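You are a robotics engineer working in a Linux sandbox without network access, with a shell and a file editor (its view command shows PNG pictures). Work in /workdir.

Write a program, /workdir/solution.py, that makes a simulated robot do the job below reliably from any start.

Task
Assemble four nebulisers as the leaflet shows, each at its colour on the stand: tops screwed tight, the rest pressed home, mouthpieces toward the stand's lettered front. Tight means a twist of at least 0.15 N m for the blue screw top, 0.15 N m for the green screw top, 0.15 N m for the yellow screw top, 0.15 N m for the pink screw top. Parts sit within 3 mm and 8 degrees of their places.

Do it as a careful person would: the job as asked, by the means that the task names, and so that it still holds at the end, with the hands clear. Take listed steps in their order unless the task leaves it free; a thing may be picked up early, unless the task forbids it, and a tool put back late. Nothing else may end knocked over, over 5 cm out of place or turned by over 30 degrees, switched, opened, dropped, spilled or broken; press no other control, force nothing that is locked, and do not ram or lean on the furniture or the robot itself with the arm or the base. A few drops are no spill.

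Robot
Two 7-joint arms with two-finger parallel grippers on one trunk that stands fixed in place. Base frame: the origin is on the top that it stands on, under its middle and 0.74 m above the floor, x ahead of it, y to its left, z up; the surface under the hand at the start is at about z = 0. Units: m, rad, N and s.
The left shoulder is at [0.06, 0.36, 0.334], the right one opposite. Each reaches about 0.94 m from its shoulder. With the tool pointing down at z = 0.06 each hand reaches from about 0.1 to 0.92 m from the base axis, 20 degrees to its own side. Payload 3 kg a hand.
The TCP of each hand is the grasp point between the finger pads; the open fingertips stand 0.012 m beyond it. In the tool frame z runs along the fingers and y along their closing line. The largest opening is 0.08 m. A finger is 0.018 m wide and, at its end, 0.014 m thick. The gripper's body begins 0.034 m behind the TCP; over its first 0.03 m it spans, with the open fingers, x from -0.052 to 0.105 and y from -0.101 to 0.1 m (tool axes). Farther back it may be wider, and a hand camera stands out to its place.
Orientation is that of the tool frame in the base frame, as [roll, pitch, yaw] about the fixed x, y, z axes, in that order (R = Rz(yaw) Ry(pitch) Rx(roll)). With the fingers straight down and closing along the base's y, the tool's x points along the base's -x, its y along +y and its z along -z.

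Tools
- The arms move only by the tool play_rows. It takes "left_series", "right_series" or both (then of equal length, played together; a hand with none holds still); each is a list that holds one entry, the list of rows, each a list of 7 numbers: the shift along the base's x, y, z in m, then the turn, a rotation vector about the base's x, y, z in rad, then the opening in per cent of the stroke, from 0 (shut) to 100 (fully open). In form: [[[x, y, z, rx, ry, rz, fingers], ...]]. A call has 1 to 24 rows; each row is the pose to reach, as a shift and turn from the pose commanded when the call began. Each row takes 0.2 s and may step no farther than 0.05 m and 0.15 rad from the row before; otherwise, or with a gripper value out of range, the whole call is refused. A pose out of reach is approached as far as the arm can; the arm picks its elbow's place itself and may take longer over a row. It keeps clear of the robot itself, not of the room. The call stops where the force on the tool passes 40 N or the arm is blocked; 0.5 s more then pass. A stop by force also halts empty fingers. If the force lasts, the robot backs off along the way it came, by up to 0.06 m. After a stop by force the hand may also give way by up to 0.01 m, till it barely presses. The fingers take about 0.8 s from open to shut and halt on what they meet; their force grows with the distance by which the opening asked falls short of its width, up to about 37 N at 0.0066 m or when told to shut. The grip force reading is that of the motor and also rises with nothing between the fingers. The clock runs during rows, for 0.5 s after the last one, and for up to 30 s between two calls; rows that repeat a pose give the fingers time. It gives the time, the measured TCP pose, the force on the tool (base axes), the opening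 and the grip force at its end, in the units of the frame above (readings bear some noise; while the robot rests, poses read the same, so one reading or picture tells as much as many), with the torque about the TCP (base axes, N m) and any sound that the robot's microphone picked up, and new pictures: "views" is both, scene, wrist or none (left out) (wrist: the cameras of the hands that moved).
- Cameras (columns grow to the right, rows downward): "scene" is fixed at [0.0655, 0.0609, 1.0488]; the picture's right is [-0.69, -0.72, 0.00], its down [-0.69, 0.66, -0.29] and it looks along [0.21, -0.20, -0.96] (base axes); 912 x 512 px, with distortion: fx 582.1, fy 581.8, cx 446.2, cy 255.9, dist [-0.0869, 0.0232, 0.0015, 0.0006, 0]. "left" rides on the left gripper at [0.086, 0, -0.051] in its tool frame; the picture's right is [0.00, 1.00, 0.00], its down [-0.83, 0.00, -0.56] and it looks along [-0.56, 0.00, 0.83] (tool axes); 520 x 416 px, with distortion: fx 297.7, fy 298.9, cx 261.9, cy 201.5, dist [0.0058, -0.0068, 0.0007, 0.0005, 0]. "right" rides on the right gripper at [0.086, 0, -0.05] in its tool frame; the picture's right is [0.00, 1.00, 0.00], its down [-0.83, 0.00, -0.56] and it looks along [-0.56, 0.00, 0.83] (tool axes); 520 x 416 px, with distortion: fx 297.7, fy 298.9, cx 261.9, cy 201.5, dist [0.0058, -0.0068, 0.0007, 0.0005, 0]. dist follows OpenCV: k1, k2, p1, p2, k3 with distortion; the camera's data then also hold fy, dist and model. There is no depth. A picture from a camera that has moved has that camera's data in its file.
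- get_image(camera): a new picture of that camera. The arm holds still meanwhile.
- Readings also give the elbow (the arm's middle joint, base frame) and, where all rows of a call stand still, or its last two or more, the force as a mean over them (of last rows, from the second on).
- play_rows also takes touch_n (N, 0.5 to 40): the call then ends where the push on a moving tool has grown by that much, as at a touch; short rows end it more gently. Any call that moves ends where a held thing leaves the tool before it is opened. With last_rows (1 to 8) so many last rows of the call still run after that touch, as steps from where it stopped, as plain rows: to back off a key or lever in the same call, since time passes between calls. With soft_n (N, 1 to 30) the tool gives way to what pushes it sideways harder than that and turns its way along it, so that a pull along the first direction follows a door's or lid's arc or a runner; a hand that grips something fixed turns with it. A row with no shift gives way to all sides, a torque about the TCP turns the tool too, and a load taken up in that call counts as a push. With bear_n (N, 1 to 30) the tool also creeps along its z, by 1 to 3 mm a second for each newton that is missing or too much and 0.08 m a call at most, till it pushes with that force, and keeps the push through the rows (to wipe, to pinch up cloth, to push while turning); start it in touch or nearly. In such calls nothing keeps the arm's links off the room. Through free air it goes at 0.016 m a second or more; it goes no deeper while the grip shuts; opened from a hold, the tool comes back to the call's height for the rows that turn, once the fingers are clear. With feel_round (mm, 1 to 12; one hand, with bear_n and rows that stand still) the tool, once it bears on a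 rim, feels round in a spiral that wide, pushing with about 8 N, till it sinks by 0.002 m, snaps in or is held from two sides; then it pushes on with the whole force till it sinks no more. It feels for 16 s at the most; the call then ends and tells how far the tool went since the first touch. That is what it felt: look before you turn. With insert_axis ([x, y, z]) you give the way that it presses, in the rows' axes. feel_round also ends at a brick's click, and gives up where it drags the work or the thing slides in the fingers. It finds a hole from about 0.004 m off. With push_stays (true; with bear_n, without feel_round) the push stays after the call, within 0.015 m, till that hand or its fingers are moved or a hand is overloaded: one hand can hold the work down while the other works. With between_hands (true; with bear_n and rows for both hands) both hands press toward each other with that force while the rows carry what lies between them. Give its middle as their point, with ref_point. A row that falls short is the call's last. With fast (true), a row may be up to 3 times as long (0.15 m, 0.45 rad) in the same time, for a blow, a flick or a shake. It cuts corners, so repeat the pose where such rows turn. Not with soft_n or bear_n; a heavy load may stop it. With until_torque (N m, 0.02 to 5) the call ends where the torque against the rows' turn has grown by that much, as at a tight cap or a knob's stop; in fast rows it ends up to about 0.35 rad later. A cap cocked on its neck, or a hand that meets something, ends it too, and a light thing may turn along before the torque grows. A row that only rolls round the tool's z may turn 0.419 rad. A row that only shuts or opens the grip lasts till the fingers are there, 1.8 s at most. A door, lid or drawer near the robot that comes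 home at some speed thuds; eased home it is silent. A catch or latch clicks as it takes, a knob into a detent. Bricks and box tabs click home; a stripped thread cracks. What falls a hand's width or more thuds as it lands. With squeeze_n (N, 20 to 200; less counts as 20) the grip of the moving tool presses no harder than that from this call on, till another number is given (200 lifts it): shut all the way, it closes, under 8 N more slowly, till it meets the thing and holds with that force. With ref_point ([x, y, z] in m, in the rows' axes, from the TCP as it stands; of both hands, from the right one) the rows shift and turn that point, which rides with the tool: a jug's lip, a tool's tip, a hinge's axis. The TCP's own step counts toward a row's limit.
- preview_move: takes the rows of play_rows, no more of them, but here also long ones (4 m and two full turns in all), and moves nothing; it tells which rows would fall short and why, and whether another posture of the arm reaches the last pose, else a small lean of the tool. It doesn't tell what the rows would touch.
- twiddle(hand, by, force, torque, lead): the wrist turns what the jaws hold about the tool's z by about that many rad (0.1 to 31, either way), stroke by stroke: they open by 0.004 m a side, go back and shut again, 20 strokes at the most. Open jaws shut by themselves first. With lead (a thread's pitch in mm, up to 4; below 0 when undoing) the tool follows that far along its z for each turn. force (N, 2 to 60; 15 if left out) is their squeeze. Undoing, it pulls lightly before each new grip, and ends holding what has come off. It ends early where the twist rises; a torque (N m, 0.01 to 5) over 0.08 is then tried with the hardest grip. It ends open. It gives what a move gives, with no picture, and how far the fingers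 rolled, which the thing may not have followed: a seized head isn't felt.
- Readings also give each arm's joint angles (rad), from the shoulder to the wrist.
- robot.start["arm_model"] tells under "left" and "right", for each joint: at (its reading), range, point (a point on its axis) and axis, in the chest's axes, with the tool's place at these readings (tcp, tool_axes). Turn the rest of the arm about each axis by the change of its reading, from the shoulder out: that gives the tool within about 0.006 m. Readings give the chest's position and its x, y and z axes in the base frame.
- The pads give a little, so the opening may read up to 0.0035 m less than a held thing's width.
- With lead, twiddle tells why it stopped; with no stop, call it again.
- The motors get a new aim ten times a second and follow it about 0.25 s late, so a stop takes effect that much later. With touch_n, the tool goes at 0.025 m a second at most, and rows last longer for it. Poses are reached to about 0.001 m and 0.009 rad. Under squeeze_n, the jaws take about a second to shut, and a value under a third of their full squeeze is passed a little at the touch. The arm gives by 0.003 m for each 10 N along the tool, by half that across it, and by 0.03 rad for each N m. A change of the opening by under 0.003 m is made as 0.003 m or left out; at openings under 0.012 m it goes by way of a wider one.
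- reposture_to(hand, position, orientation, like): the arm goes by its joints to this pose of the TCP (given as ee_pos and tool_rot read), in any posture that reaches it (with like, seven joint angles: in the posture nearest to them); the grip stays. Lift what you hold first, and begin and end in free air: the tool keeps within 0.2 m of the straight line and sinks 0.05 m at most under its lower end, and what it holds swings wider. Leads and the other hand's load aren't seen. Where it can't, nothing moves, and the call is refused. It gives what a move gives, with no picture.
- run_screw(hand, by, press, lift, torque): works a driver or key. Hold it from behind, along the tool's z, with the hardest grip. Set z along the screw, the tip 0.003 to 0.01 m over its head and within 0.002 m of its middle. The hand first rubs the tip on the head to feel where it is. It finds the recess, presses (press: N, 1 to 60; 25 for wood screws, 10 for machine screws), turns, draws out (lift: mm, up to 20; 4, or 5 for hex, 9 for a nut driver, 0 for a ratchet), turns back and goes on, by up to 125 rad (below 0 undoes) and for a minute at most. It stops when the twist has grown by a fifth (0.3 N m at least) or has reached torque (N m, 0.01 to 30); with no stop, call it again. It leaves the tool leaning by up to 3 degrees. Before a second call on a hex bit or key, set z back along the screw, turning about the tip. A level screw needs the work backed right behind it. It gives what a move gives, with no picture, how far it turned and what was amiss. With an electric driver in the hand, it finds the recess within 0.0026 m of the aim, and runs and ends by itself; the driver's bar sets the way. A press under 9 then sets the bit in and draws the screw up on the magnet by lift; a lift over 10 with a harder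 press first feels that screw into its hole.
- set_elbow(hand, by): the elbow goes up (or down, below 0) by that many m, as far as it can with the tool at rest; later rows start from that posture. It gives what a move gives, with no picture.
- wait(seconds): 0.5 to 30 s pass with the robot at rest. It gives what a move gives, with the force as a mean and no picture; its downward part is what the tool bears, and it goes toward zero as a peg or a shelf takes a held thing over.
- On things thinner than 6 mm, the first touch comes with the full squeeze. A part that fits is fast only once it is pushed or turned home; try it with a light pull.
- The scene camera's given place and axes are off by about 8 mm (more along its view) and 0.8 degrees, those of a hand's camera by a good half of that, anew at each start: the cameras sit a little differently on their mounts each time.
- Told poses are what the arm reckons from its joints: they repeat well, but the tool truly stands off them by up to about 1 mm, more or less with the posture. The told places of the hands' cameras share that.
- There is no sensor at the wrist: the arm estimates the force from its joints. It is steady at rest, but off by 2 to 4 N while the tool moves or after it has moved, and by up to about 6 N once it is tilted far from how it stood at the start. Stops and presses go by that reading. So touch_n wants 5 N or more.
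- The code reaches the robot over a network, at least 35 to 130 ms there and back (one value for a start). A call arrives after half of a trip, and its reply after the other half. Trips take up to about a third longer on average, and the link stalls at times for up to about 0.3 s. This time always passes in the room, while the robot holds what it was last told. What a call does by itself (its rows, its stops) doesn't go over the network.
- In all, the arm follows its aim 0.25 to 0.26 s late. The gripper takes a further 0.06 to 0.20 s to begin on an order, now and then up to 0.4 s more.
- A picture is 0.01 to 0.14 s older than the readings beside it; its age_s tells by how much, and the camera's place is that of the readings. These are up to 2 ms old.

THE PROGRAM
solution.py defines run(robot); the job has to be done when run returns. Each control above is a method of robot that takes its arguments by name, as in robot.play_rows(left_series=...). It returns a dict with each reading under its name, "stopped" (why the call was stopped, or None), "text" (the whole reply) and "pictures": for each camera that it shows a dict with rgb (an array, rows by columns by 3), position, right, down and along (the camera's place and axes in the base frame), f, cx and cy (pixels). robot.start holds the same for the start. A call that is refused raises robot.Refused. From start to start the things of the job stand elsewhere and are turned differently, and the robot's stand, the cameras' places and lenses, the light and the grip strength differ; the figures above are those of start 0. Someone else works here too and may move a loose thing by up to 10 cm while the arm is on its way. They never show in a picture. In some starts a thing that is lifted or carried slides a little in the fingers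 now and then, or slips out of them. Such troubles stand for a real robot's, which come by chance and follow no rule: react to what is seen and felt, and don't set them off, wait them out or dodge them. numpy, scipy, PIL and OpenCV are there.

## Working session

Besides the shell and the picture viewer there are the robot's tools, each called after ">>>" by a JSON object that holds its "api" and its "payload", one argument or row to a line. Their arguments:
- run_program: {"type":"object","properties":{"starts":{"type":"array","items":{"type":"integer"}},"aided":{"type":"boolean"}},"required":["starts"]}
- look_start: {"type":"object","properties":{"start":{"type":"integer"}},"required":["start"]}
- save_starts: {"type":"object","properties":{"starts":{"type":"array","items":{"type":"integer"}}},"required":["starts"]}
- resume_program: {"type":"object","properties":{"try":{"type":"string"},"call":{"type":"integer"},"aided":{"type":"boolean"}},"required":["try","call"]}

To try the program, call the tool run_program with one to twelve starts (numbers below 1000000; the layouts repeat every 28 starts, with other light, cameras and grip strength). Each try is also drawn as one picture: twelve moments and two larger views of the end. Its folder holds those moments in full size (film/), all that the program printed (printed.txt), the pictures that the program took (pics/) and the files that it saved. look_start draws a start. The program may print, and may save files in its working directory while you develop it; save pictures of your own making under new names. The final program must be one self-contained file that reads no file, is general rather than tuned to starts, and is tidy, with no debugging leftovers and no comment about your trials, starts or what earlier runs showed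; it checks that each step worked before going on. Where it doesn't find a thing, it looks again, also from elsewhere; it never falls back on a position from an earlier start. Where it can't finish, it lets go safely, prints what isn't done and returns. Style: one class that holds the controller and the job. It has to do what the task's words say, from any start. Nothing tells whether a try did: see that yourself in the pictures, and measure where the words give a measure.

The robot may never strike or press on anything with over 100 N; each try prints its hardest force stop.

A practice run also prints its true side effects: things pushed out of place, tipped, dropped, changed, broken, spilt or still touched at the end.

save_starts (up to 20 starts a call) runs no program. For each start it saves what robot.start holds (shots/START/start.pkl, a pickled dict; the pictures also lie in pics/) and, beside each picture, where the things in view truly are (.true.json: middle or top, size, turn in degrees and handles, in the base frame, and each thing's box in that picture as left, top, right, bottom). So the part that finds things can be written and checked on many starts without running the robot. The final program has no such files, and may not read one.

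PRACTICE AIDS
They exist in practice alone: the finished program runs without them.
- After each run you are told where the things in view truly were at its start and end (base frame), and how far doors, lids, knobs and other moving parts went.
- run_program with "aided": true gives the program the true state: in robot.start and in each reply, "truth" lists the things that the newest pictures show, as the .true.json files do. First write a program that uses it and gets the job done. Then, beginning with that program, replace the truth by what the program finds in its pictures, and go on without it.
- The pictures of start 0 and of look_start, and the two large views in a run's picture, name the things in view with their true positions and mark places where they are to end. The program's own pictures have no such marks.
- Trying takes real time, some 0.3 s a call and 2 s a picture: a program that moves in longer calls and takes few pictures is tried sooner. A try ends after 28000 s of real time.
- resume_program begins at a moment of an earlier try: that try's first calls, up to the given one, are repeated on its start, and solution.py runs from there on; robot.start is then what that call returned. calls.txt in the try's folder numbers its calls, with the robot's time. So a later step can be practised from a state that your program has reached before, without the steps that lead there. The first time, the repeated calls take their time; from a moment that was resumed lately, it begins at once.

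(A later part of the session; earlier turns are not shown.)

```bash
cd /workdir && sed -n '/DROP.*valve/,$p' runs/034_start30/trace.txt | grep -v "sight_stand\|==" | cut -c1-215 | head -42
```

```text
 861 1576.2 DROP tilt yellow valve [ 301.6 -188.7  120.5] tilt 49.0 yaw -0.2 sc 0.82/292
 862 1577.8    > play_rows r [] [ 321.7 -188.9  137.7] F [-0.2, -2.6, 1.6] w 0.0799 q7 0.17 {'heard': 'thud'}
 864 1581.6 !! yellow valve: a part slipped out of the fingers
 903 1636.7   doubts [[369, -189, 23]] ['yellow valve [ 368.9 -188.2   42.2] tilt 178.4 yaw -179.9 sc 0.73/225']
 915 1664.0   doubts [[370, -189, 23]] ['yellow valve [ 369.4 -189.5   42.3] tilt 177.5 yaw -174.6 sc 0.70/354']
 915 1664.0 stock cpu 16 None stand [225.1 100.6  21.9] tilt 0.0 yaw 7.3 sc 0.83/1631 bay 0.486 0.069 missing [] pmas:0.92 ymas:0.88 bmou:0.87 pval:0.85 gmou:0.78 yval:0.70(177)
 915 1664.0   way way right lean 0.93 cost 0.8+3.1 take [ 369.7 -188.6   32.3] put [315.7 -30.5  19.6] cpu 17
 923 1700.7   refit off 5.2 yellow valve [ 369.9 -188.4   47.5] tilt 177.5 yaw -178.2 sc 0.78/99 truth-est [ 0.4  0.2 -4. ] z [0.004, 0.043] yaw -89.0 tilt 180
 923 1700.7   grip False  w 0.0456
 923 1700.7   way way right lean 0.75 cost 0.4+4.7 take [ 369.6 -189.2   35.4] put [315.5 -36.2  20.3] cpu 16
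 931 1731.0   refit off 0.8 yellow valve [ 370.5 -188.9   48.2] tilt 178.3 yaw 178.4 sc 0.88/100 truth-est [ 0.1 -0.1 -4.7] z [0.004, 0.043] yaw -89.0 tilt 180
 933 1732.5   refit off 0.3 yellow valve [ 370.1 -189.1   48.5] tilt 179.1 yaw 177.6 sc 0.91/131 truth-est [ 0.1 -0.2 -5. ] z [0.004, 0.043] yaw -89.0 tilt 180
 936 1739.0   grip True yellow valve [ 8.  -0.2 -9.3] tilt 42.3 yaw 35.4 sc 0.70/354 w 0.0324
 940 1746.9   in_hand px 5.2 sc 0.72/118 mid [-5.2  0.1  5.1] -> [-6.3  0.1  6. ] tilt 111.0 -> 108.3 truth (array([-8.2,  0. ,  8.7]), 111)
 943 1750.0   in_hand px 2.1 sc 0.74/117 mid [-6.3  0.1  6. ] -> [-6.5  0.   5.8] tilt 111.0 -> 110.0 truth (array([-8.3,  0.6,  9.2]), 113)
 945 1756.0    > play_rows r ['touch_n'] [316.7 -35.8  23. ] F [-1.0, -2.3, 1.8] w 0.0324 q7 -2.53 {'stopped': 'stopped in row 17 (right hand): touch', 'stopped in row 17 (right hand)': 'touch'}
 949 1761.0   refit off 9.7 yellow valve [319.9 -33.   27.7] tilt 108.7 yaw -71.5 sc 0.80/117 truth-est [-1.9 -2.2 -4.4] z [-0.014, 0.048] yaw 75.0 tilt 124
 949 1761.0   set_down None 
 949 1761.0   way None 
 949 1761.0   way way left lean 0.00 cost 0.7+0.7 take [300.5 -28.5  24. ] put [475.2 540.   20.4] 
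 961 1787.0    refit FAILED yellow valve [318.9 -31.9  27.9] tilt 120.0 yaw -49.7 sc 0.40/119 truth [('yellow valve chamber', [0.3, -0.031, 0.017], 124)]
 961 1787.0 !! yellow valve: a part is not where it was
 999 1839.4   doubts [[307, -29, 23]] ['yellow valve [307.8 -28.6  42.2] tilt 178.3 yaw 178.3 sc 0.58/227']
1008 1859.3   doubts [[308, -30, 23]] ['yellow valve [308.8 -28.8  42.5] tilt 176.3 yaw -177.8 sc 0.56/339']
1008 1859.3 stock cpu 14 None stand [225.6 100.9  22. ] tilt 0.0 yaw 7.1 sc 0.80/1532 bay 0.489 0.069 missing [] pmas:0.94 ymas:0.92 pval:0.89 bmou:0.88 gmou:0.76 yval:0.56(176)
1008 1859.3   way way right lean 0.93 cost 0.9+3.8 take [307.7 -29.6  32.4] put [383.7 -70.   18.7] cpu 17
1016 1898.1   refit off 3.1 yellow valve [307.8 -29.6  39.4] tilt 178.0 yaw -179.9 sc 0.52/94 truth-est [-7.5 -2.1 -3. ] z [-0.014, 0.048] yaw 75.0 tilt 124
1018 1899.5    refit FAILED yellow valve [307.4 -29.6  38.9] tilt 177.9 yaw -180.0 sc 0.38/131 truth [('yellow valve chamber', [0.3, -0.031, 0.017], 124)]
1018 1899.5 !! yellow valve: a part is not where it was
1057 1957.4   doubts [[307, -29, 22]] []
1069 1985.8   doubts [[308, -29, 23]] ['yellow valve [308.5 -28.8  42.4] tilt 176.9 yaw -172.3 sc 0.52/337']
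1069 1985.8 stock cpu 15 None stand [225.5 100.5  22.3] tilt 0.0 yaw 7.3 sc 0.86/1552 bay 0.489 0.069 missing [] ymas:0.95 pmas:0.93 bmou:0.87 pval:0.85 gmou:0.82 yval:0.52(176)
1069 1985.8   way way left lean -0.50 cost 0.8+4.5 take [307.6 -29.5  32.8] put [389.8 539.8  21.1] cpu 16
1081 2031.8    refit FAILED yellow valve [310.4 -30.4  44.2] tilt 171.9 yaw -178.4 sc 0.24/132 truth [('yellow valve chamber', [0.3, -0.031, 0.017], 124)]
1081 2031.8 !! yellow valve: a part is not where it was
1118 2082.7   doubts [[307, -29, 22]] ['yellow valve [307.2 -29.1   3. ] tilt 0.0 yaw -0.0 sc 0.51/215']
1127 2102.5   doubts [[308, -30, 23]] ['yellow valve [309.  -28.8  42.5] tilt 176.1 yaw 176.8 sc 0.55/334']
1127 2102.5 stock cpu 14 None stand [225.7 100.8  22. ] tilt 0.0 yaw 7.1 sc 0.76/1530 bay 0.486 0.069 missing [] pmas:0.97 ymas:0.93 bmou:0.86 pval:0.82 gmou:0.76 yval:0.55(176)
1127 2102.5   way way left lean 0.93 cost 1.0+3.4 take [307.9 -29.6  26.9] put [479.4 540.2  18.7] cpu 18
1139 2150.5    refit FAILED yellow valve [306.  -29.6  39.4] tilt 176.6 yaw 176.3 sc 0.16/96 truth [('yellow valve chamber', [0.3, -0.031, 0.017], 124)]
1139 2150.5 !! yellow valve: a part is not where it was
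1177 2203.5   doubts [[296, -33, 23]] []
```

```bash
cd /workdir && wc -l src/*.py && cat src/00_head.py src/05_things.py src/10_init.py
```

```text
  101 src/00_head.py
  110 src/05_things.py
   66 src/10_init.py
  299 src/20_motion.py
  199 src/30_fit.py
  223 src/40_find.py
   91 src/50_survey.py
  162 src/60_ways.py
  369 src/70_job.py
 1620 total
"""Assemble four nebulisers on their stand, in the order of the leaflet.

The hand cameras are calibrated on the stand's labels. Parts are found by
fitting their outlines to the pictures, and every move is checked against a
model of the arms and of what stands on the table.
"""
import heapq
from collections import deque
from contextlib import suppress
from functools import partial
from itertools import combinations, product
from types import SimpleNamespace as Record

import cv2
import numpy as np
from scipy import ndimage
from scipy.spatial.transform import Rotation

# ---- The robot (metres, radians) ----
SIDE = {"left": 1, "right": -1}
OTHER = {"left": "right", "right": "left"}
SHOULDER = {hand: np.array([0.06, 0.36 * side, 0.334]) for hand, side in SIDE.items()}
JOINT_SIGN = {"left": np.array([-1, 1, -1, 1, -1, 1, -1.0]), "right": np.ones(7)}
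UPPER_ARM = np.array([0.0825, 0, 0.316])
FOREARM = np.array([-0.0825, 0, 0.384])
WRIST_TO_TCP = np.array([-0.088, 0, 0.207])
DOWN = np.diag([-1.0, 1.0, -1.0])
UP = np.array([0, 0, 1.0])
STROKE = 0.08
CAMERA_AT = np.array([0.086, 0, -0.05])
CAMERA_LEAN = 0.597
# Boxes (low corner, high corner) in the tool frame; a finger's y counts from its pad.
HAND_BOXES = np.array([
    [[-0.023, -0.102, -0.070], [0.023, 0.102, -0.034]],
    [[-0.033, -0.102, -0.100], [0.033, 0.102, -0.070]],
    [[-0.046, -0.090, -0.140], [0.046, 0.090, -0.100]],
    [[-0.053, -0.021, -0.086], [-0.020, 0.021, -0.044]],
    [[0.030, -0.007, -0.095], [0.070, 0.007, -0.062]],
    [[0.070, -0.014, -0.079], [0.106, 0.014, -0.045]]])
FINGER_BOXES = np.array([
    [[-0.009, 0.000, -0.009], [0.009, 0.015, 0.012]],
    [[-0.010, 0.003, -0.021], [0.010, 0.021, -0.009]],
    [[-0.011, 0.006, -0.034], [0.011, 0.027, -0.021]]])
CORNERS = np.array(list(product((-1, 1), repeat=3)))
# Balls (x, y, z, radius) round the camera mast between the arms.
MAST = np.array([[0, 0, 0.03, 0.045], [0.035, 0, 0.08, 0.035]]
                + [[-0.15 * z, 0, z, 0.025] for z in np.arange(0.1, 0.95, 0.04)])
SHORT_LEG = 0.5
RETREAT = 0.05
GIVE = 0.0003
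# How far a camera may be off: its place, its turn, focal length, middle, and the bias of edges in pixels.
LENS_PLAY = [0.005] * 3 + [0.01] * 3 + [0.01, 2.5, 2.5, 0.5]
SHAKE = 0.0005


def turn(axis, angle):
    """Rotation matrices about the x, y or z axis, for one angle or many."""
    angle = np.asarray(angle, float)
    i, j = {"x": (1, 2), "y": (2, 0), "z": (0, 1)}[axis]
    matrix = np.tile(np.eye(3), angle.shape + (1, 1))
    matrix[..., i, i] = matrix[..., j, j] = np.cos(angle)
    matrix[..., j, i] = np.sin(angle)
    matrix[..., i, j] = -np.sin(angle)
    return matrix


def spin(vector):
    return Rotation.from_rotvec(vector).as_matrix()


def rotvec(matrix):
    return Rotation.from_matrix(matrix).as_rotvec()


def length(vectors):
    return np.sqrt(np.sum(np.square(vectors), axis=-1))


def righted(R):
    """Axes turned the shortest way so that their z points up."""
    return spin(np.cross(R[:, 2], UP) / np.sinc(np.arccos(min(1, R[2, 2])) / np.pi)) @ R


def tool(yaw, lean=0.0):
    """Fingers down, the hand leaning over toward yaw; a positive lean raises the camera."""
    return turn("z", yaw) @ turn("y", lean) @ DOWN


def ball_gaps(first, second):
    """Least gap between each set of balls in first (..., n, 4) and the balls second (m, 4)."""
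    if not len(second):
        return np.ones(first.shape[:-2])
    a, b = first[..., :3], second[:, :3]
    square = (a * a).sum(-1)[..., None] + (b * b).sum(-1) - 2 * a @ b.T
    return (np.sqrt(np.maximum(square, 0)) - first[..., 3:] - second[:, 3]).min(axis=(-2, -1))


def balls(points, radius):
    points = np.reshape(points, (-1, 3))
    return np.column_stack([points, np.full(len(points), radius)])



# ---- The things ----
HUES = {"blue": 214, "green": 131, "yellow": 47, "pink": 343}
COLOURS = tuple(HUES)
LEAFLET_WIDTH = 0.42
# The table reaches at least this far to either side of the leaflet's middle.
TABLE_HALF = 0.52
TRAY_FLOOR = 0.004
SLAB_TOP = 0.022
SLAB_HALF = np.array([0.155, 0.04])
PEG_TOP = 0.0345
PEGS = {colour: np.array([0.075 * (i - 1.5), 0, 0]) for i, colour in enumerate(COLOURS)}
CIRCLE = turn("z", np.arange(32) * np.pi / 16)[:, :, 0]


def lathe(*profile):
    """A convex piece turned from (height, radius) pairs in millimetres."""
    return np.vstack([radius * CIRCLE + height * UP for height, radius in profile]) / 1000


def label(colour):
    corners = np.array([[-1, -1, 0], [1, -1, 0], [1, 1, 0], [-1, 1, 0]])
    return PEGS[colour] + [0, -0.03, 0.0024] + corners * [0.01975, 0.0069, 0]


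SPOUT = lathe((0, 12.8), (32, 12.8)) * [1, 0.65, 1] @ turn("x", 0.75).T + 0.0224 * UP
# Each part as convex pieces, with its foot at the origin and its axis along z.
SHAPES = {
    "cup": [lathe((0, 16.5), (2.5, 18), (30, 18), (40.3, 17.5))],
    "cone": [lathe((0, 10.7), (3.5, 10.7)), lathe((3.5, 6.6), (36, 6.6), (38, 5.8))],
    "top": [lathe((0, 21.8), (15.3, 21.8), (21, 10.9)), lathe((21, 10.9), (40.5, 10.9))],
    "valve": [lathe((0, 13.5), (15, 14.5)), lathe((21.5, 17), (25.3, 17)), lathe((25.3, 8.8), (39, 8.8))],
    "mouthpiece": [lathe((0, 13), (23.7, 13), (29.7, 9.5)), SPOUT],
    "mask": [lathe((0, 13), (18, 13)), lathe((18, 13), (38.4, 24)), lathe((38.4, 26), (43.7, 26.1), (46, 22))],
    "stand": [label(colour) for colour in COLOURS]}
MIDDLES = {kind: (np.vstack(pieces).min(0) + np.vstack(pieces).max(0)) / 2 for kind, pieces in SHAPES.items()}
# The ways a part can rest besides upright: its tilt, and its roll about its own axis, in degrees.
RESTS = {
    "cup": [(90, 0), (180, 0)],
    "cone": [(97, 0), (180, 0)],
    "top": [(90, 0), (113, 0), (180, 0)],
    "valve": [(88, 0), (110, 0), (180, 0)],
    "mouthpiece": [(90, 0), (90, 180), (70, 90), (90, -90), (133, -90)],
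    "mask": [(71, 0), (180, 0)]}
ENDS = {"blue": "mouthpiece", "green": "mouthpiece", "yellow": "mask", "pink": "mask"}
# The leaflet's steps, as the kind of part and the colour of its place.
STEPS = ([(kind, colour) for kind in ("cup", "cone", "top", "valve") for colour in COLOURS]
         + [(kind, colour) for colour, kind in ENDS.items()])
# Heights above the table of a seated part's foot, and of the tip that it goes over.
SEATS = {"cup": 0.022, "cone": 0.040, "top": 0.052, "valve": 0.078, "mouthpiece": 0.104, "mask": 0.104}
MOUTHS = {"cup": PEG_TOP, "cone": 0.063, "top": 0.078, "valve": 0.093, "mouthpiece": 0.117, "mask": 0.117}
# Where the fingers take a part, as height above its foot and width: standing, and fallen over.
GRIPS = {"cup": (0.030, 0.036), "cone": (0.038, 0.013), "top": (0.037, 0.022), "valve": (0.026, 0.034),
         "mouthpiece": (0.025, 0.026), "mask": (0.043, 0.052)}
FALLEN_GRIPS = {"cup": [(0.025, 0.036)], "cone": [(0.025, 0.013)], "top": [(0.031, 0.022), (0.008, 0.044)],
                "valve": [(0.021, 0.034)], "mouthpiece": [(0.015, 0.026), (0.011, 0.026)],
                "mask": [(0.041, 0.052), (0.009, 0.026)]}
# The tilts at which a part may be stood on the table, each with its cost.
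STANDING = [(0, 0), (0.08, 1), (0.15, 3), (0.22, 7)]
SKIRT_GRIP = (0.011, 0.044)
THREAD = 0.004
TWIST = 0.3
YAWS = np.arange(24) * np.pi / 12
CELL = 0.003
GRID = np.stack(np.meshgrid(np.arange(-0.03, 0.64, CELL), np.arange(-0.78, 0.66, CELL), [0.0],
                            indexing="ij"), -1)[:, :, 0]


def lattice(*ranges):
    return np.stack(np.meshgrid(*[np.linspace(*each) for each in ranges]), -1).reshape(-1, len(ranges))


def skin(pieces):
    """Small balls spread over the surface of turned pieces."""
    points = []
    for piece in pieces:
        rings = piece.reshape(-1, len(CIRCLE), 3)[:, ::2]
        for low, high in zip(rings, rings[1:]):
            points += list(np.linspace(low, high, 2 + int(length(high - low).max() / 0.009)))
    return balls(np.unique(np.round(np.vstack(points), 4), axis=0), 0.0005)


SKINS = {kind: skin(pieces) for kind, pieces in SHAPES.items() if kind != "stand"}
SKINS["stand"] = balls(np.vstack([lattice((-0.152, 0.152, 30), (-0.04, 0.035, 8), (-0.003, -0.003, 1)),
                                  lattice((-0.1125, 0.1125, 4), (0, 0, 1), (0.004, 0.01, 2))]), 0.003)


def skin_of(thing):
    return np.column_stack([SKINS[thing.kind][:, :3] @ thing.R.T + thing.p, SKINS[thing.kind][:, 3]])


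def middle_of(thing):
    return thing.p + thing.R @ MIDDLES[thing.kind]


def tilt_of(thing):
    return np.arccos(np.clip(thing.R[2, 2], -1, 1))


def moved(thing, p, R):
    return Record(**{**vars(thing), "p": p, "R": R})


def resting(kind, colour, spot, R):
    """A part turned by R that rests with its lower portion round a spot."""
    points = SKINS[kind][:, :3] @ R.T
    lowest = points[:, 2].min()
    low = points[points[:, 2] < lowest + 0.022]
    return Record(kind=kind, colour=colour, p=spot - np.append(low[:, :2].mean(0), lowest), R=R)


class Nebulisers:
    """The controller of both arms, and the job."""

    def __init__(self, robot):
        self.robot = robot
        self.now = robot.start
        self.sounds = ""
        self.limits = {hand: np.array(robot.start["arm_model"][hand]["range"]).T for hand in SIDE}
        self.rest = {hand: np.array([-0.9, -0.62, 0, 2.7, 0, 1.06, -0.8]) for hand in SIDE}
        self.trail = {hand: deque(maxlen=6) for hand in SIDE}
        self.opening = {hand: STROKE for hand in SIDE}
        self.lens = {hand: np.zeros(10) for hand in SIDE}
        self.casts = {hand: [np.ones(3)] for hand in SIDE}
        self.stale = True
        self.shunned = []
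        self.chores = 8
        self.stand = None
        self.parts = []
        self.fast = set()
        self.seated = []
        self.held = None
        self.bay = self.leaflet = None
        self.furnish(0.44, -0.04, 0.14)
        self.clutter = self.bumps = np.zeros((0, 4))
        self.level = np.zeros(GRID.shape[:2], bool)

    # ---- What stands where ----

    def furnish(self, x, y, doubt):
        """Note where the leaflet's lower edge has its middle, give or take the doubt along the table."""
        self.bay = Record(x=x, y=y, doubt=doubt)
        half = LEAFLET_WIDTH / 2 + doubt
        along, rise = lattice((-half, half, int(half / 0.008)), (0, 0.32, 21)).T
        self.leaflet = balls(np.column_stack([x + 0.5 * rise, y + along, 0.866 * rise]), 0.006)

    def wall_gap(self, points):
        """How far points are from the wall, and from what stands or hangs before it past the table's ends."""
        ahead, aside = self.bay.x - points[..., 0], abs(points[..., 1] - self.bay.y)
        return np.minimum(ahead + 0.17, np.maximum(ahead, TABLE_HALF + 0.065 - self.bay.doubt / 4 - aside))

    def place_of(self, kind, colour, stand=None):
        """A part as it sits when it is home."""
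        stand = stand or self.stand
        return Record(kind=kind, colour="white" if kind == "cone" else colour, R=stand.R,
                      p=stand.p + stand.R @ PEGS[colour] + (SEATS[kind] - SLAB_TOP) * UP)

    def things(self, without=None):
        """All that stands on the table and has a known outline."""
        return [part for part in self.parts if part is not without] + [self.stand] * bool(self.stand)

    def carried(self):
        """The held part in the base frame, or None."""
        if self.held:
            p, R = self.pose(self.held.hand)
            return moved(self.held, p + R @ self.held.p, R @ self.held.R)
        return None

    def load(self, hand):
        return skin_of(self.held)[::3] if self.held and self.held.hand == hand else None

    def room(self, without=None):
        """Balls round everything that the arms must not touch."""
        things = self.things(without) + [self.place_of(*step) for step in self.seated]
        return np.vstack([self.leaflet, self.clutter, self.bumps] + [skin_of(thing) for thing in things])
```

```bash
cd /workdir && cat src/20_motion.py src/30_fit.py
```

```text
    # ---- Kinematics ----

    @staticmethod
    def frames(hand, q):
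        """Places and axes of an arm's links, for one posture or many."""
        q = np.asarray(q) * JOINT_SIGN[hand]
        shoulder = turn("z", q[..., 0]) @ turn("y", q[..., 1])
        upper = shoulder @ turn("z", q[..., 2])
        fore = upper @ turn("y", q[..., 3]) @ turn("z", q[..., 4])
        last = fore @ turn("y", q[..., 5])
        elbow = SHOULDER[hand] + upper @ UPPER_ARM
        wrist = elbow + upper @ turn("y", q[..., 3]) @ FOREARM
        return Record(shoulder=shoulder, upper=upper, fore=fore, elbow=elbow, wrist=wrist,
                      p=wrist + last @ WRIST_TO_TCP, R=last @ turn("z", q[..., 6]))

    def solutions(self, hand, p, R):
        """The postures that reach a pose, sampled along the last joint's range."""
        low, high = self.limits[hand]
        q7 = np.linspace(low[6], high[6], 96) * JOINT_SIGN[hand][6]
        last = R @ turn("z", -q7)
        reach = p - last @ WRIST_TO_TCP - SHOULDER[hand]
        a, b = length(UPPER_ARM), length(FOREARM)
        bend = (length(reach) ** 2 - a * a - b * b) / (2 * a * b)
        q4 = (np.arccos(np.clip(bend, -1, 1)) + np.arctan2(UPPER_ARM[0], UPPER_ARM[2])
              - np.arctan2(FOREARM[0], FOREARM[2]))
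        in_fore = turn("y", -q4) @ UPPER_ARM + FOREARM
        in_last = np.einsum("nij,ni->nj", last, reach)
        flex = in_fore[:, 2] / np.hypot(in_last[:, 0], in_last[:, 2])
        found = []
        for sign6 in (1, -1):
            q6 = sign6 * np.arccos(np.clip(flex, -1, 1)) - np.arctan2(in_last[:, 0], in_last[:, 2])
            q6 = (q6 + 1.8) % (2 * np.pi) - 1.8
            seen = np.einsum("nij,nj->ni", turn("y", q6), in_last)
            q5 = np.angle((in_fore[:, 0] + 1j * in_fore[:, 1]) * (seen[:, 0] - 1j * seen[:, 1]))
            upper = last @ turn("y", -q6) @ turn("z", -q5) @ turn("y", -q4)
            for sign2 in (1, -1):
                q1 = np.arctan2(sign2 * upper[:, 1, 2], sign2 * upper[:, 0, 2])
                q2 = sign2 * np.arccos(np.clip(upper[:, 2, 2], -1, 1))
                q3 = np.arctan2(sign2 * upper[:, 2, 1], -sign2 * upper[:, 2, 0])
                q = np.stack([q1, q2, q3, q4, q5, q6, q7], 1) * JOINT_SIGN[hand]
                found.append(q[(abs(bend) < 1) & (abs(flex) < 1)])
        found = np.vstack(found)
        return found[((found > low + 0.02) & (found < high - 0.02)).all(1)]

    # ---- Clearances ----

    def links(self, hand, q):
        """Balls round an arm: those at its root, along its middle and at its end."""
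        f = self.frames(hand, q)
        root = SHOULDER[hand] + 0 * f.p
        y2, y3, y5 = f.shoulder[..., 1], f.upper[..., 1], -SIDE[hand] * f.fore[..., 1]
        z3, z5, y7, z7 = f.upper[..., 2], f.fore[..., 2], f.R[..., 1], f.R[..., 2]
        groups = (
            [(root - drop * UP, r) for drop, r in
             ((0.31, 0.075), (0.25, 0.068), (0.19, 0.06), (0.13, 0.06), (0.07, 0.06))]
            + [(root + s * y2, 0.057) for s in (-0.06, 0, 0.06)]
            + [(root + s * z3, 0.058) for s in (0.08, 0.15, 0.22)],
            [(f.elbow + s * y3, 0.06) for s in (-0.055, 0.055)]
            + [(f.wrist - s * z5, 0.058) for s in (0.3, 0.22)],
            [(f.wrist - 0.14 * z5 + 0.07 * y5, 0.028), (f.wrist - 0.07 * z5 + 0.08 * y5, 0.028)]
            + [(f.wrist + s * y5, 0.05) for s in (0, 0.07)]
            + [(f.p - s * z7, 0.047) for s in (0.245, 0.19, 0.135)])
        gripper = ([(f.p - 0.065 * z7 + s * y7, 0.034) for s in (-0.075, -0.025, 0.025, 0.075)]
                   + [(f.p + f.R @ [0.088, 0, -0.062], 0.022), (f.p + f.R @ [-0.035, 0, -0.065], 0.025),
                      (f.p - 0.005 * z7, 0.02)])
        return [np.stack([np.concatenate([c, np.full(c.shape[:-1] + (1,), r)], -1) for c, r in group], -2)
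                for group in (*groups, gripper)]

    def own_gap(self, hand, q):
        """How much farther an arm is than it has to be from itself, the mast and the resting arm."""
        root, middle, end, gripper = self.links(hand, q)
        far = np.concatenate([end, gripper], -2)
        apart = length(far[..., :, None, :3] - root[..., None, :, :3]) - far[..., 3:] - root[..., None, :, 3]
        moving, other = np.concatenate([middle, far], -2), np.vstack(self.links(OTHER[hand], self.rest[OTHER[hand]]))
        return np.minimum.reduce([apart.min(axis=(-2, -1)) - 0.025, ball_gaps(moving, MAST) - 0.007,
                                  ball_gaps(moving, other) - 0.035])

    def arm_gap(self, hand, q, room):
        """Gap between an arm's links and the table, the wall and what stands about."""
        moving = np.concatenate(self.links(hand, q)[1:3], -2)
        bounds = np.minimum(moving[..., 2], self.wall_gap(moving)) - moving[..., 3]
        return np.minimum(bounds.min(-1), ball_gaps(moving, room[room[:, 2] > 0.05][::2]) - 0.005)

    @staticmethod
    def hand_boxes(opening):
        finger = FINGER_BOXES + [0, opening / 2, 0]
        boxes = np.vstack([HAND_BOXES, finger, finger * [1, -1, 1]])
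        return boxes.mean(1), abs(boxes[:, 1] - boxes[:, 0]) / 2

    def hand_gap(self, p, R, opening, room, load=None):
        """Gap between the gripper at one pose, with its load (balls), and the room."""
        middle, half = self.hand_boxes(opening)
        near = room[length(room[:, :3] - (p - 0.05 * R[:, 2])) < 0.15]
        corners = p + (middle + CORNERS[:, None] * half) @ R.T
        heights = corners[..., 2].min(0)
        gap = min(0.04, heights.min(), heights[:len(HAND_BOXES)].min() - TRAY_FLOOR, self.wall_gap(corners).min())
        if len(near):
            near = np.column_stack([(near[:, :3] - p) @ R, near[:, 3]])
            out = abs(near[:, None, :3] - middle) - half
            apart = length(np.maximum(out, 0)) + np.minimum(out.max(-1), 0) - near[:, 3:]
            gap = min(gap, apart.min(), 1 if load is None else ball_gaps(load, near))
        if load is not None:
            gap = min(gap, (p[2] + load[:, :3] @ R[2]).min())
        return gap

    # ---- Planning ----

    def postures(self, hand, p, R, room):
        """The clear postures for a pose, and how awkward each one is."""
        q = self.solutions(hand, p, R)
        if not len(q):
            return q, np.zeros(0)
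        low, high = self.limits[hand]
        own, arm = self.own_gap(hand, q), self.arm_gap(hand, q, room)
        slack = np.minimum(q - low, high - q) / [0.4, 0.4, 0.4, 0.12, 0.4, 0.3, 0.3]
        cost = (3 * (np.maximum(0, 1 - slack) ** 2).sum(1) + 6 * np.maximum(0, 1 - own / 0.03) ** 2
                + 4 * np.maximum(0, 1 - arm / 0.03) ** 2 + 0.12 * (q[:, [0, 2, 4]] ** 2).sum(1)
                + 3 * np.maximum(0, 1 - q[:, 3] / 2.0) + 3 * (0.66 - self.frames(hand, q).elbow[:, 2]))
        clear = (own > 0.002) & (arm > 0.005)
        return q[clear], cost[clear]

    def chain(self, hand, poses, room, start=None):
        """Cost and first posture of the best way through poses that needs no change of posture."""
        later, total = None, None
        for p, R in reversed(poses):
            q, cost = self.postures(hand, p, R, room)
            cost = cost / len(poses)
            if later is not None and len(q):
                step = q[:, None] - later
                swing = length(step[..., :6])
                step_cost = np.where((swing < 1.1) & (abs(step[..., 6]) < 2.6), 2 * swing ** 2, np.inf)
                cost = cost + (step_cost + total).min(1)
            if not np.isfinite(cost).any():
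                return np.inf, None
            later, total = q, cost
        if start is None:
            total = total + 0.15 * length(later - self.joints(hand))
        else:
            total = total + 0.3 * (np.square(later - start) @ [0.3, 1, 0.3, 1, 1, 1, 0.2])
        return total.min(), later[np.argmin(total)]

    def leg_gaps(self, hand, q, room):
        """For each posture, the gap to the robot itself and the gap to the room."""
        f = self.frames(hand, q)
        load = self.load(hand)
        gripper = [self.hand_gap(p, R, self.width(hand), room, load) for p, R in zip(f.p, f.R)]
        return self.own_gap(hand, q), np.minimum(self.arm_gap(hand, q, room), gripper)

    def leg_clear(self, hand, first, second, room):
        """Whether moving the joints evenly from one posture to another is safe."""
        q = np.linspace(first, second, 4 + int(abs(second - first).max() / 0.05))
        p = self.frames(hand, q).p
        if (p[:, 2].min() < min(p[0, 2], p[-1, 2]) - 0.035
                or length(p - np.linspace(p[0], p[-1], len(p))).max() > 0.15):
            return False
        own, gaps = self.leg_gaps(hand, q, room)
        from_start, to_end = length(p - p[0]), length(p - p[-1])
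        wanted = np.minimum(0.022, np.minimum(gaps[0] + 0.15 * from_start, gaps[-1] + 0.15 * to_end))
        return own.min() > min(0.008, own[0], own[-1]) - 0.003 and (gaps > wanted - 0.003).all()

    def stations(self, hand, q, room):
        """Postures by way of which an arm may leave a posture or come to it."""
        f = self.frames(hand, q)
        outward = (f.p - SHOULDER[hand]) * [1, 1, 0]
        freer = outward * max(0, 0.34 / length(outward) - 1) + [min(0, 0.42 - f.p[0]), 0, 0]
        nodes = []
        for shift in (0.05 * UP, 0.12 * UP, 0.05 * UP + freer, 0.16 * UP + freer):
            near, cost = self.postures(hand, f.p + shift, f.R, room)
            nodes += list(near[np.argsort(cost + 4 * length(near - q))[:1]])
        for height, (x, y) in product((0.2, 0.33), ((0.36, 0.33), (0.34, 0.1), (0.27, 0.57))):
            near, cost = self.postures(hand, np.array([x, y * SIDE[hand], height]), DOWN, room)
            nodes += [np.append(best[:6], q[6]) for best in near[np.argsort(cost)[:1]]]
        return nodes

    def detours(self, hand, first, second, room):
        """Postures scattered round the way between two others that hold the hand well up in free air."""
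        q = np.linspace(first, second, 400) + np.random.default_rng(0).normal(0, 0.4, (400, 7))
        q = np.clip(q, self.limits[hand][0] + 0.1, self.limits[hand][1] - 0.1)
        f = self.frames(hand, q)
        q = q[(abs(f.p - [0.3, 0, 0.27]) < [0.17, 0.68, 0.12]).all(1) & (f.R[:, 2, 2] < -0.5) & (abs(q[:, 1]) > 0.1)]
        return list(q[np.minimum(*self.leg_gaps(hand, q, room)) > 0.025])

    def route(self, hand, goal, refused):
        """Postures from the present one to the goal, joined by safe legs other than the refused ones."""
        room = self.room()
        nodes = [self.joints(hand), goal]
        if not refused and self.leg_clear(hand, *nodes, room):
            return nodes
        nodes += self.stations(hand, nodes[0], room) + self.stations(hand, goal, room) + list(self.trail[hand])
        return (self.search(hand, nodes, refused, room)
                or self.search(hand, nodes + self.detours(hand, *nodes[:2], room), refused, room))

    def search(self, hand, nodes, refused, room):
        """The shortest safe way from the first of the postures to the second, or None."""
        queue, done = [(0.0, 0.0, [0])], set()
        while queue:
            _, cost, way = heapq.heappop(queue)
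            here = nodes[way[-1]]
            if way[-1] in done or (len(way) > 1 and not self.leg_clear(hand, nodes[way[-2]], here, room)):
                continue
            if way[-1] == 1:
                return [nodes[i] for i in way]
            done.add(way[-1])
            for i, q in enumerate(nodes):
                if i not in done and not any(length(a - here) + length(b - q) < 0.3 for a, b in refused):
                    further = cost + 0.5 + length(q - here)
                    heapq.heappush(queue, (further + length(nodes[1] - q), further, way + [i]))
        return None

    # ---- Moving ----

    def call(self, control, **arguments):
        """Use one of the robot's controls and keep its readings."""
        self.now = getattr(self.robot, control)(**arguments)
        self.sounds += str(self.now.get("heard") or "")
        if self.held and "left the tool" in (self.now["stopped"] or ""):
            raise RuntimeError("a part slipped out of the fingers")
        return self.now["stopped"]

    def pose(self, hand):
        return (np.array(self.now[hand + "_ee_pos"]),
                Rotation.from_euler("xyz", self.now[hand + "_tool_rot"]).as_matrix())

    def joints(self, hand):
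        return np.array(self.now[hand + "_joint angles"])

    def width(self, hand):
        return self.now[hand + "_grip_width"]

    def rows(self, hand, shift=(0, 0, 0), twist=(0, 0, 0), stride=0.03, still=1):
        """The arguments of one call that shifts and turns a hand evenly, then stands still."""
        change = np.concatenate([shift, twist])
        count = int(np.clip(np.ceil(max(length(shift) / stride, length(twist) / 0.14)), 1, 24 - still))
        shares = np.minimum(1, np.arange(1, count + still + 1) / count)
        fingers = 100 * float(self.opening[hand]) / STROKE
        return {hand + "_series": [[(change * share).tolist() + [fingers] for share in shares]]}

    def play(self, hand, shift=(0, 0, 0), twist=(0, 0, 0), stride=0.03, still=1, **options):
        return self.call("play_rows", views="none", **self.rows(hand, shift, twist, stride, still), **options)

    def move(self, hand, p, R=None, within=0.003, stride=0.03):
        """Go straight to a pose through free air; tell whether the hand got there."""
        R = self.pose(hand)[1] if R is None else R
        for attempt in range(5):
            here, turned = self.pose(hand)
            shift, twist = p - here, rotvec(R @ turned.T)
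            if attempt == 4 or (length(shift) < within and length(twist) < 0.006 + 8 * within):
                break
            if self.play(hand, shift, twist, stride):
                raise RuntimeError("the arm was stopped on its way")
        return length(shift) < max(within, 0.002) and length(twist) < 0.04

    def fingers(self, hand, opening):
        self.opening[hand] = float(np.clip(opening, 0, STROKE))
        self.play(hand, still=0)

    def reposture(self, hand, q):
        f = self.frames(hand, q)
        return self.call("reposture_to", hand=hand, position=f.p.tolist(), like=q.tolist(),
                         orientation=Rotation.from_matrix(f.R).as_euler("xyz").tolist())

    def swing(self, hand, q, splits=3):
        """Move the joints evenly to a posture; a way that is refused is gone in short, straight pieces."""
        f, before = self.frames(hand, q), self.joints(hand)
        try:
            stopped = self.reposture(hand, q)
        except self.robot.Refused:
            if abs(q - before)[:6].max() < SHORT_LEG and abs(q - before)[6] < 2 * SHORT_LEG:
                return self.move(hand, f.p, f.R)
            return (splits > 0 and self.swing(hand, (before + q) / 2, splits - 1)
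                    and self.leg_clear(hand, self.joints(hand), q, self.room()) and self.swing(hand, q, splits - 1))
        if stopped:
            self.bumps = np.vstack([self.bumps, *self.links(hand, self.joints(hand))[2:]])
            self.reposture(hand, before)
            raise RuntimeError("the arm was stopped on its way")
        self.trail[hand].append(before)
        return True

    def travel(self, hand, goal):
        """Take an arm to a posture, the other one resting; tell whether it got there."""
        other = OTHER[hand]
        if goal is not self.rest[hand] and length(self.joints(other) - self.rest[other]) > 0.3:
            if not self.travel(other, self.rest[other]):
                return False
        refused = []
        for _ in range(6):
            way = self.route(hand, goal, refused)
            if way is None:
                break
            for before, q in zip(way, way[1:]):
                if length(self.joints(hand) - before) > 0.3 and not self.leg_clear(hand, self.joints(hand), q, self.room()):
                    break
                if not self.swing(hand, q):
                    refused.append((self.joints(hand), q))
                    break
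            else:
                self.call("wait", seconds=0.5)
                return True
        return False

    # ---- Pictures ----

    def look(self, hand):
        """Take a picture with a hand's camera and split it into one signal for each colour."""
        picture = self.robot.get_image(camera=hand)["pictures"][hand]
        rgb = np.asarray(picture["rgb"], np.float32)
        dull = rgb[::4, ::4].reshape(-1, 3)
        dull = dull[(np.ptp(dull, axis=1) < 0.25 * dull.max(1)) & (dull.min(1) > 35) & (dull.max(1) < 245)]
        if len(dull) > 500:
            self.casts[hand].append(np.median(dull / dull.mean(1, keepdims=True), axis=0))
        rgb = cv2.GaussianBlur(rgb / np.median(self.casts[hand], axis=0).astype(np.float32), (0, 0), 0.7)
        red, green, blue = cv2.split(rgb)
        chroma = (red - (green + blue) / 2 + 0.866j * (green - blue)).astype(np.complex64)
        signals, masks = {"white": rgb.mean(2)}, {}
        for colour, hue in HUES.items():
            own = chroma * np.complex64(np.exp(-1j * np.radians(hue)))
            signals[colour] = np.maximum(0, own.real - 0.9 * abs(own.imag))
            masks[colour] = ndimage.binary_fill_holes((own.real > 0.14 * rgb.max(2) + 4)
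                                                      & (abs(own.imag) < 0.4 * own.real))
        tint = chroma / (rgb.max(2) + 15)
        brighter = cv2.morphologyEx(np.log(signals["white"] + 20), cv2.MORPH_TOPHAT, np.ones((21, 21)))
        masks["white"] = np.minimum(1, 4 * brighter) * (abs(tint) < 0.15)
        p, R = self.pose(hand)
        left, _, right = np.linalg.svd(np.stack([picture[axis] for axis in ("right", "down", "along")], 1))
        return Record(hand=hand, p=p, R=R, opening=self.width(hand), signals=signals, masks=masks,
                      tint=tint, at=np.array(picture["position"]), axes=left @ right,
                      focus=np.array([picture["f"], picture.get("fy", picture["f"])]),
                      middle=np.array([picture["cx"], picture["cy"]]), dist=picture.get("dist", np.zeros(5)),
                      held=[self.carried()] if self.held else [])

    def eye(self, view):
        """The calibrated place and axes of the camera that took a view."""
        lens = self.lens[view.hand]
        return view.at + view.axes @ lens[:3], view.axes @ spin(lens[3:6])

    def project(self, view, points):
        """Pixels (column, row) of points; those behind the camera land far outside."""
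        at, axes = self.eye(view)
        lens = self.lens[view.hand]
        seen = (points - at) @ axes
        x, y = np.moveaxis(np.clip(seen[..., :2] / np.maximum(seen[..., 2:], 1e-4), -2, 2), -1, 0)
        k1, k2, p1, p2 = view.dist[:4]
        square = x * x + y * y
        gain = 1 + k1 * square + k2 * square ** 2 + 2 * (p1 * y + p2 * x)
        bent = np.stack([x * gain + p2 * square, y * gain + p1 * square], -1)
        return bent * view.focus * (1 + lens[6]) + view.middle + lens[7:9]

    def in_sight(self, view, points, pixels, border=3):
        """Which points lie in the picture and aren't behind the fingers."""
        size = view.signals["white"].shape[::-1]
        clear = ((pixels > border) & (pixels < np.subtract(size, border + 1))).all(-1)
        low = clear & (pixels[:, 1] > 0.62 * size[1])
        start = (self.eye(view)[0] - view.p) @ view.R
        ray = (points[low] - view.p) @ view.R - start
        middle, half = self.hand_boxes(view.opening + 0.0045)
        half = half + 0.002
        sides = (np.stack([middle - half, middle + half])[:, None, -6:] - start) / (ray[:, None] + 1e-12)
        enter, leave = sides.min(0).max(-1), sides.max(0).min(-1)
        clear[low] = ~((enter < leave) & (enter < 0.99)).any(-1)
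        return clear

    @staticmethod
    def sample(image, pixels):
        return ndimage.map_coordinates(image, [pixels[..., 1], pixels[..., 0]], order=1, mode="nearest")

    # ---- Fitting outlines ----

    def pieces(self, thing):
        """A thing's convex pieces with their colours; the stand has its labels and what is seated."""
        if thing.kind != "stand":
            return [(thing.colour, piece) for piece in SHAPES[thing.kind]]
        found = list(zip(COLOURS, SHAPES["stand"]))
        for kind, colour in self.seated:
            if kind != "cone":
                found += [(colour, piece + PEGS[colour] + (SEATS[kind] - SLAB_TOP) * UP) for piece in SHAPES[kind]]
        return found

    def hulls(self, view, thing):
        """For each piece of a thing that shows: its colour, and its outline in space and in the picture."""
        found = []
        for colour, piece in self.pieces(thing):
            points = piece @ thing.R.T + thing.p
            pixels = self.project(view, points)
            corners = cv2.convexHull(pixels.astype(np.float32), returnPoints=False)[:, 0]
            if len(corners) > 2 and (abs(pixels - view.middle) < view.middle).all(1).any():
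                found.append((colour, points[corners], pixels[corners]))
        return found

    @staticmethod
    def beyond(pixels, hull):
        """How far pixels lie outside a convex outline; negative inside."""
        if not ((pixels > hull.min(0) - 1) & (pixels < hull.max(0) + 1)).all(1).any():
            return np.ones(len(pixels))
        side = np.roll(hull, -1, 0) - hull
        normal = side[:, ::-1] * [1, -1] / (length(side)[:, None] + 1e-9)
        return (pixels @ normal.T - (hull * normal).sum(1)).max(1)

    def covers(self, view, thing, others):
        """Outlines of the pieces of other things that may hide a thing or merge with it."""
        at = self.eye(view)[0]
        depth = np.inf if thing.kind == "stand" else length(middle_of(thing) - at)
        return [hull for other in [*others, *view.held] if other is not thing
                for colour, points, hull in self.hulls(view, other)
                if colour == thing.colour or length(points.mean(0) - at) < depth]

    def outline(self, view, thing, covers=()):
        """Visible points along a thing's outline: places, pixels, outward normals and colours."""
        hulls = self.hulls(view, thing)
        found, colours = [np.zeros((0, 7))], []
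        for colour, points, pixels in hulls:
            if thing.colour not in (None, colour):
                continue
            side = np.roll(pixels, -1, 0) - pixels
            ends = np.cumsum(length(side))
            along = np.arange(1, ends[-1], max(2, ends[-1] / 120))
            k = np.searchsorted(ends, along)
            share = 1 - (ends[k] - along) / length(side[k])
            places = points[k] + share[:, None] * (points[(k + 1) % len(points)] - points[k])
            spots = self.project(view, places)
            normals = side[k, ::-1] * [1, -1] / length(side[k])[:, None]
            keep = self.in_sight(view, places, spots)
            for _, _, hull in hulls:
                if hull is not pixels:
                    keep &= self.beyond(spots + 0.4 * normals, hull) > 0
            for hull in covers:
                keep &= (self.beyond(spots, hull) > 0.5) & (self.beyond(spots + 2 * normals, hull) > 0.5)
            found.append(np.column_stack([places, spots, normals])[keep])
            colours += [colour] * keep.sum()
        found = np.vstack(found)
        return found[:, :3], found[:, 3:5], found[:, 5:], np.array(colours)

    def edges(self, view, spots, normals, colours, reach):
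        """How far out along each normal an edge of the right colour lies, and whether there is one."""
        steps = np.arange(-reach - 2, reach + 2.01, 0.5)
        lines = spots[:, None] + normals[:, None] * steps[:, None]
        values = np.zeros(lines.shape[:2])
        for colour in set(colours):
            values[colours == colour] = self.sample(view.signals[colour], lines[colours == colour])
        inner, outer = values[:, :-4], values[:, 4:]
        if "white" in set(colours):
            drop = np.maximum(inner - outer, 0.6 * (outer - inner))
        else:
            drop = (inner - outer) * np.clip(1.3 - 1.3 * outer / (inner + 1), 0.1, 1) ** (reach > 2.5)
        peaks = (drop[:, 1:-1] >= drop[:, :-2]) & (drop[:, 1:-1] > drop[:, 2:])
        steps = steps[2:-2]
        liking = np.sqrt(np.maximum(drop[:, 1:-1], 0)) * peaks / (1 + (steps[1:-1] / (reach + 1)) ** 2)
        best = liking.argmax(1) + 1
        strength = drop[np.arange(len(drop)), best]
        weight = np.maximum(0, drop - 0.6 * strength[:, None]) * (abs(steps - steps[best][:, None]) < 1.6)
        return (weight @ steps) / (weight.sum(1) + 1e-9), (liking.max(1) > 0) & (strength > 4)

    def fit(self, views, thing, play, reach, others=(), axes=np.eye(3), rounds=6, swell=0.3, shake=0.0, lens=False):
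        """A copy of a thing moved onto its edges in the views, with the share of them that agree.

        play is how far it may shift and turn about the axes, reach how far off it may be, swell by how
        many pixels all its edges may be biased, and shake how far each view may have been from its told
        place. With lens, the camera is calibrated as well.
        """
        fitted, views = Record(**vars(thing)), [Record(**vars(view)) for view in views]
        covers = [self.covers(view, thing, others) for view in views]
        hand = views[0].hand
        slack = 1e-9 + np.concatenate([play, LENS_PLAY if lens else [0] * 9 + [swell], [shake] * 3 * len(views)])
        state = np.zeros(len(slack))
        if lens:
            state[6:16] = self.lens[hand]
        for share in np.clip(np.linspace(1, -0.4, rounds), 0, 1) ** 1.5:
            slopes, misses, weights, agreed = [], [], [], []
            for i, view in enumerate(views):
                places, spots, normals, colours = self.outline(view, fitted, covers[i])
                at, camera = self.eye(view)
                seen = (places - at) @ camera
                span = float(np.clip(np.round(share * reach * view.focus[0] / length(fitted.p - at)), 2, 24))
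                miss, found = self.edges(view, spots, normals, colours, span)
                miss = miss - self.lens[view.hand][9] - (0 if lens else state[15])
                flat = normals * view.focus / seen[:, 2:]
                pull = np.column_stack([flat, -(flat * seen[:, :2]).sum(1) / seen[:, 2]])
                push = pull @ camera.T
                slope = np.zeros((len(miss), len(slack)))
                slope[:, :16] = np.column_stack([
                    push @ axes, np.cross(places - fitted.p, push) @ axes, -pull, np.cross(pull, seen),
                    (normals * (spots - view.middle)).sum(1), normals, np.ones(len(miss))])
                slope[:, 16 + 3 * i:19 + 3 * i] = -push
                slopes.append(slope * slack)
                misses.append(miss)
                weights.append(found / (1 + (miss / (0.35 * span)) ** 2) ** 2)
                agreed.append(found & (abs(miss) < np.maximum(1, 0.0005 * view.focus[0] / seen[:, 2])))
            slopes, misses, weights = np.vstack(slopes), np.concatenate(misses), np.concatenate(weights)
            step = slack * np.linalg.solve(slopes.T * weights @ slopes + np.eye(len(slack)),
                                           slopes.T @ (weights * misses) - state / slack)
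            state += step
            fitted.p, fitted.R = fitted.p + axes @ step[:3], spin(axes @ step[3:6]) @ fitted.R
            if lens:
                self.lens[hand] = state[6:16].copy()
            for view, shift in zip(views, step[16:].reshape(-1, 3)):
                view.at = view.at + shift
        fitted.seen = sum(map(len, agreed))
        fitted.score = sum(map(np.sum, agreed)) / (fitted.seen + 5)
        return fitted
```

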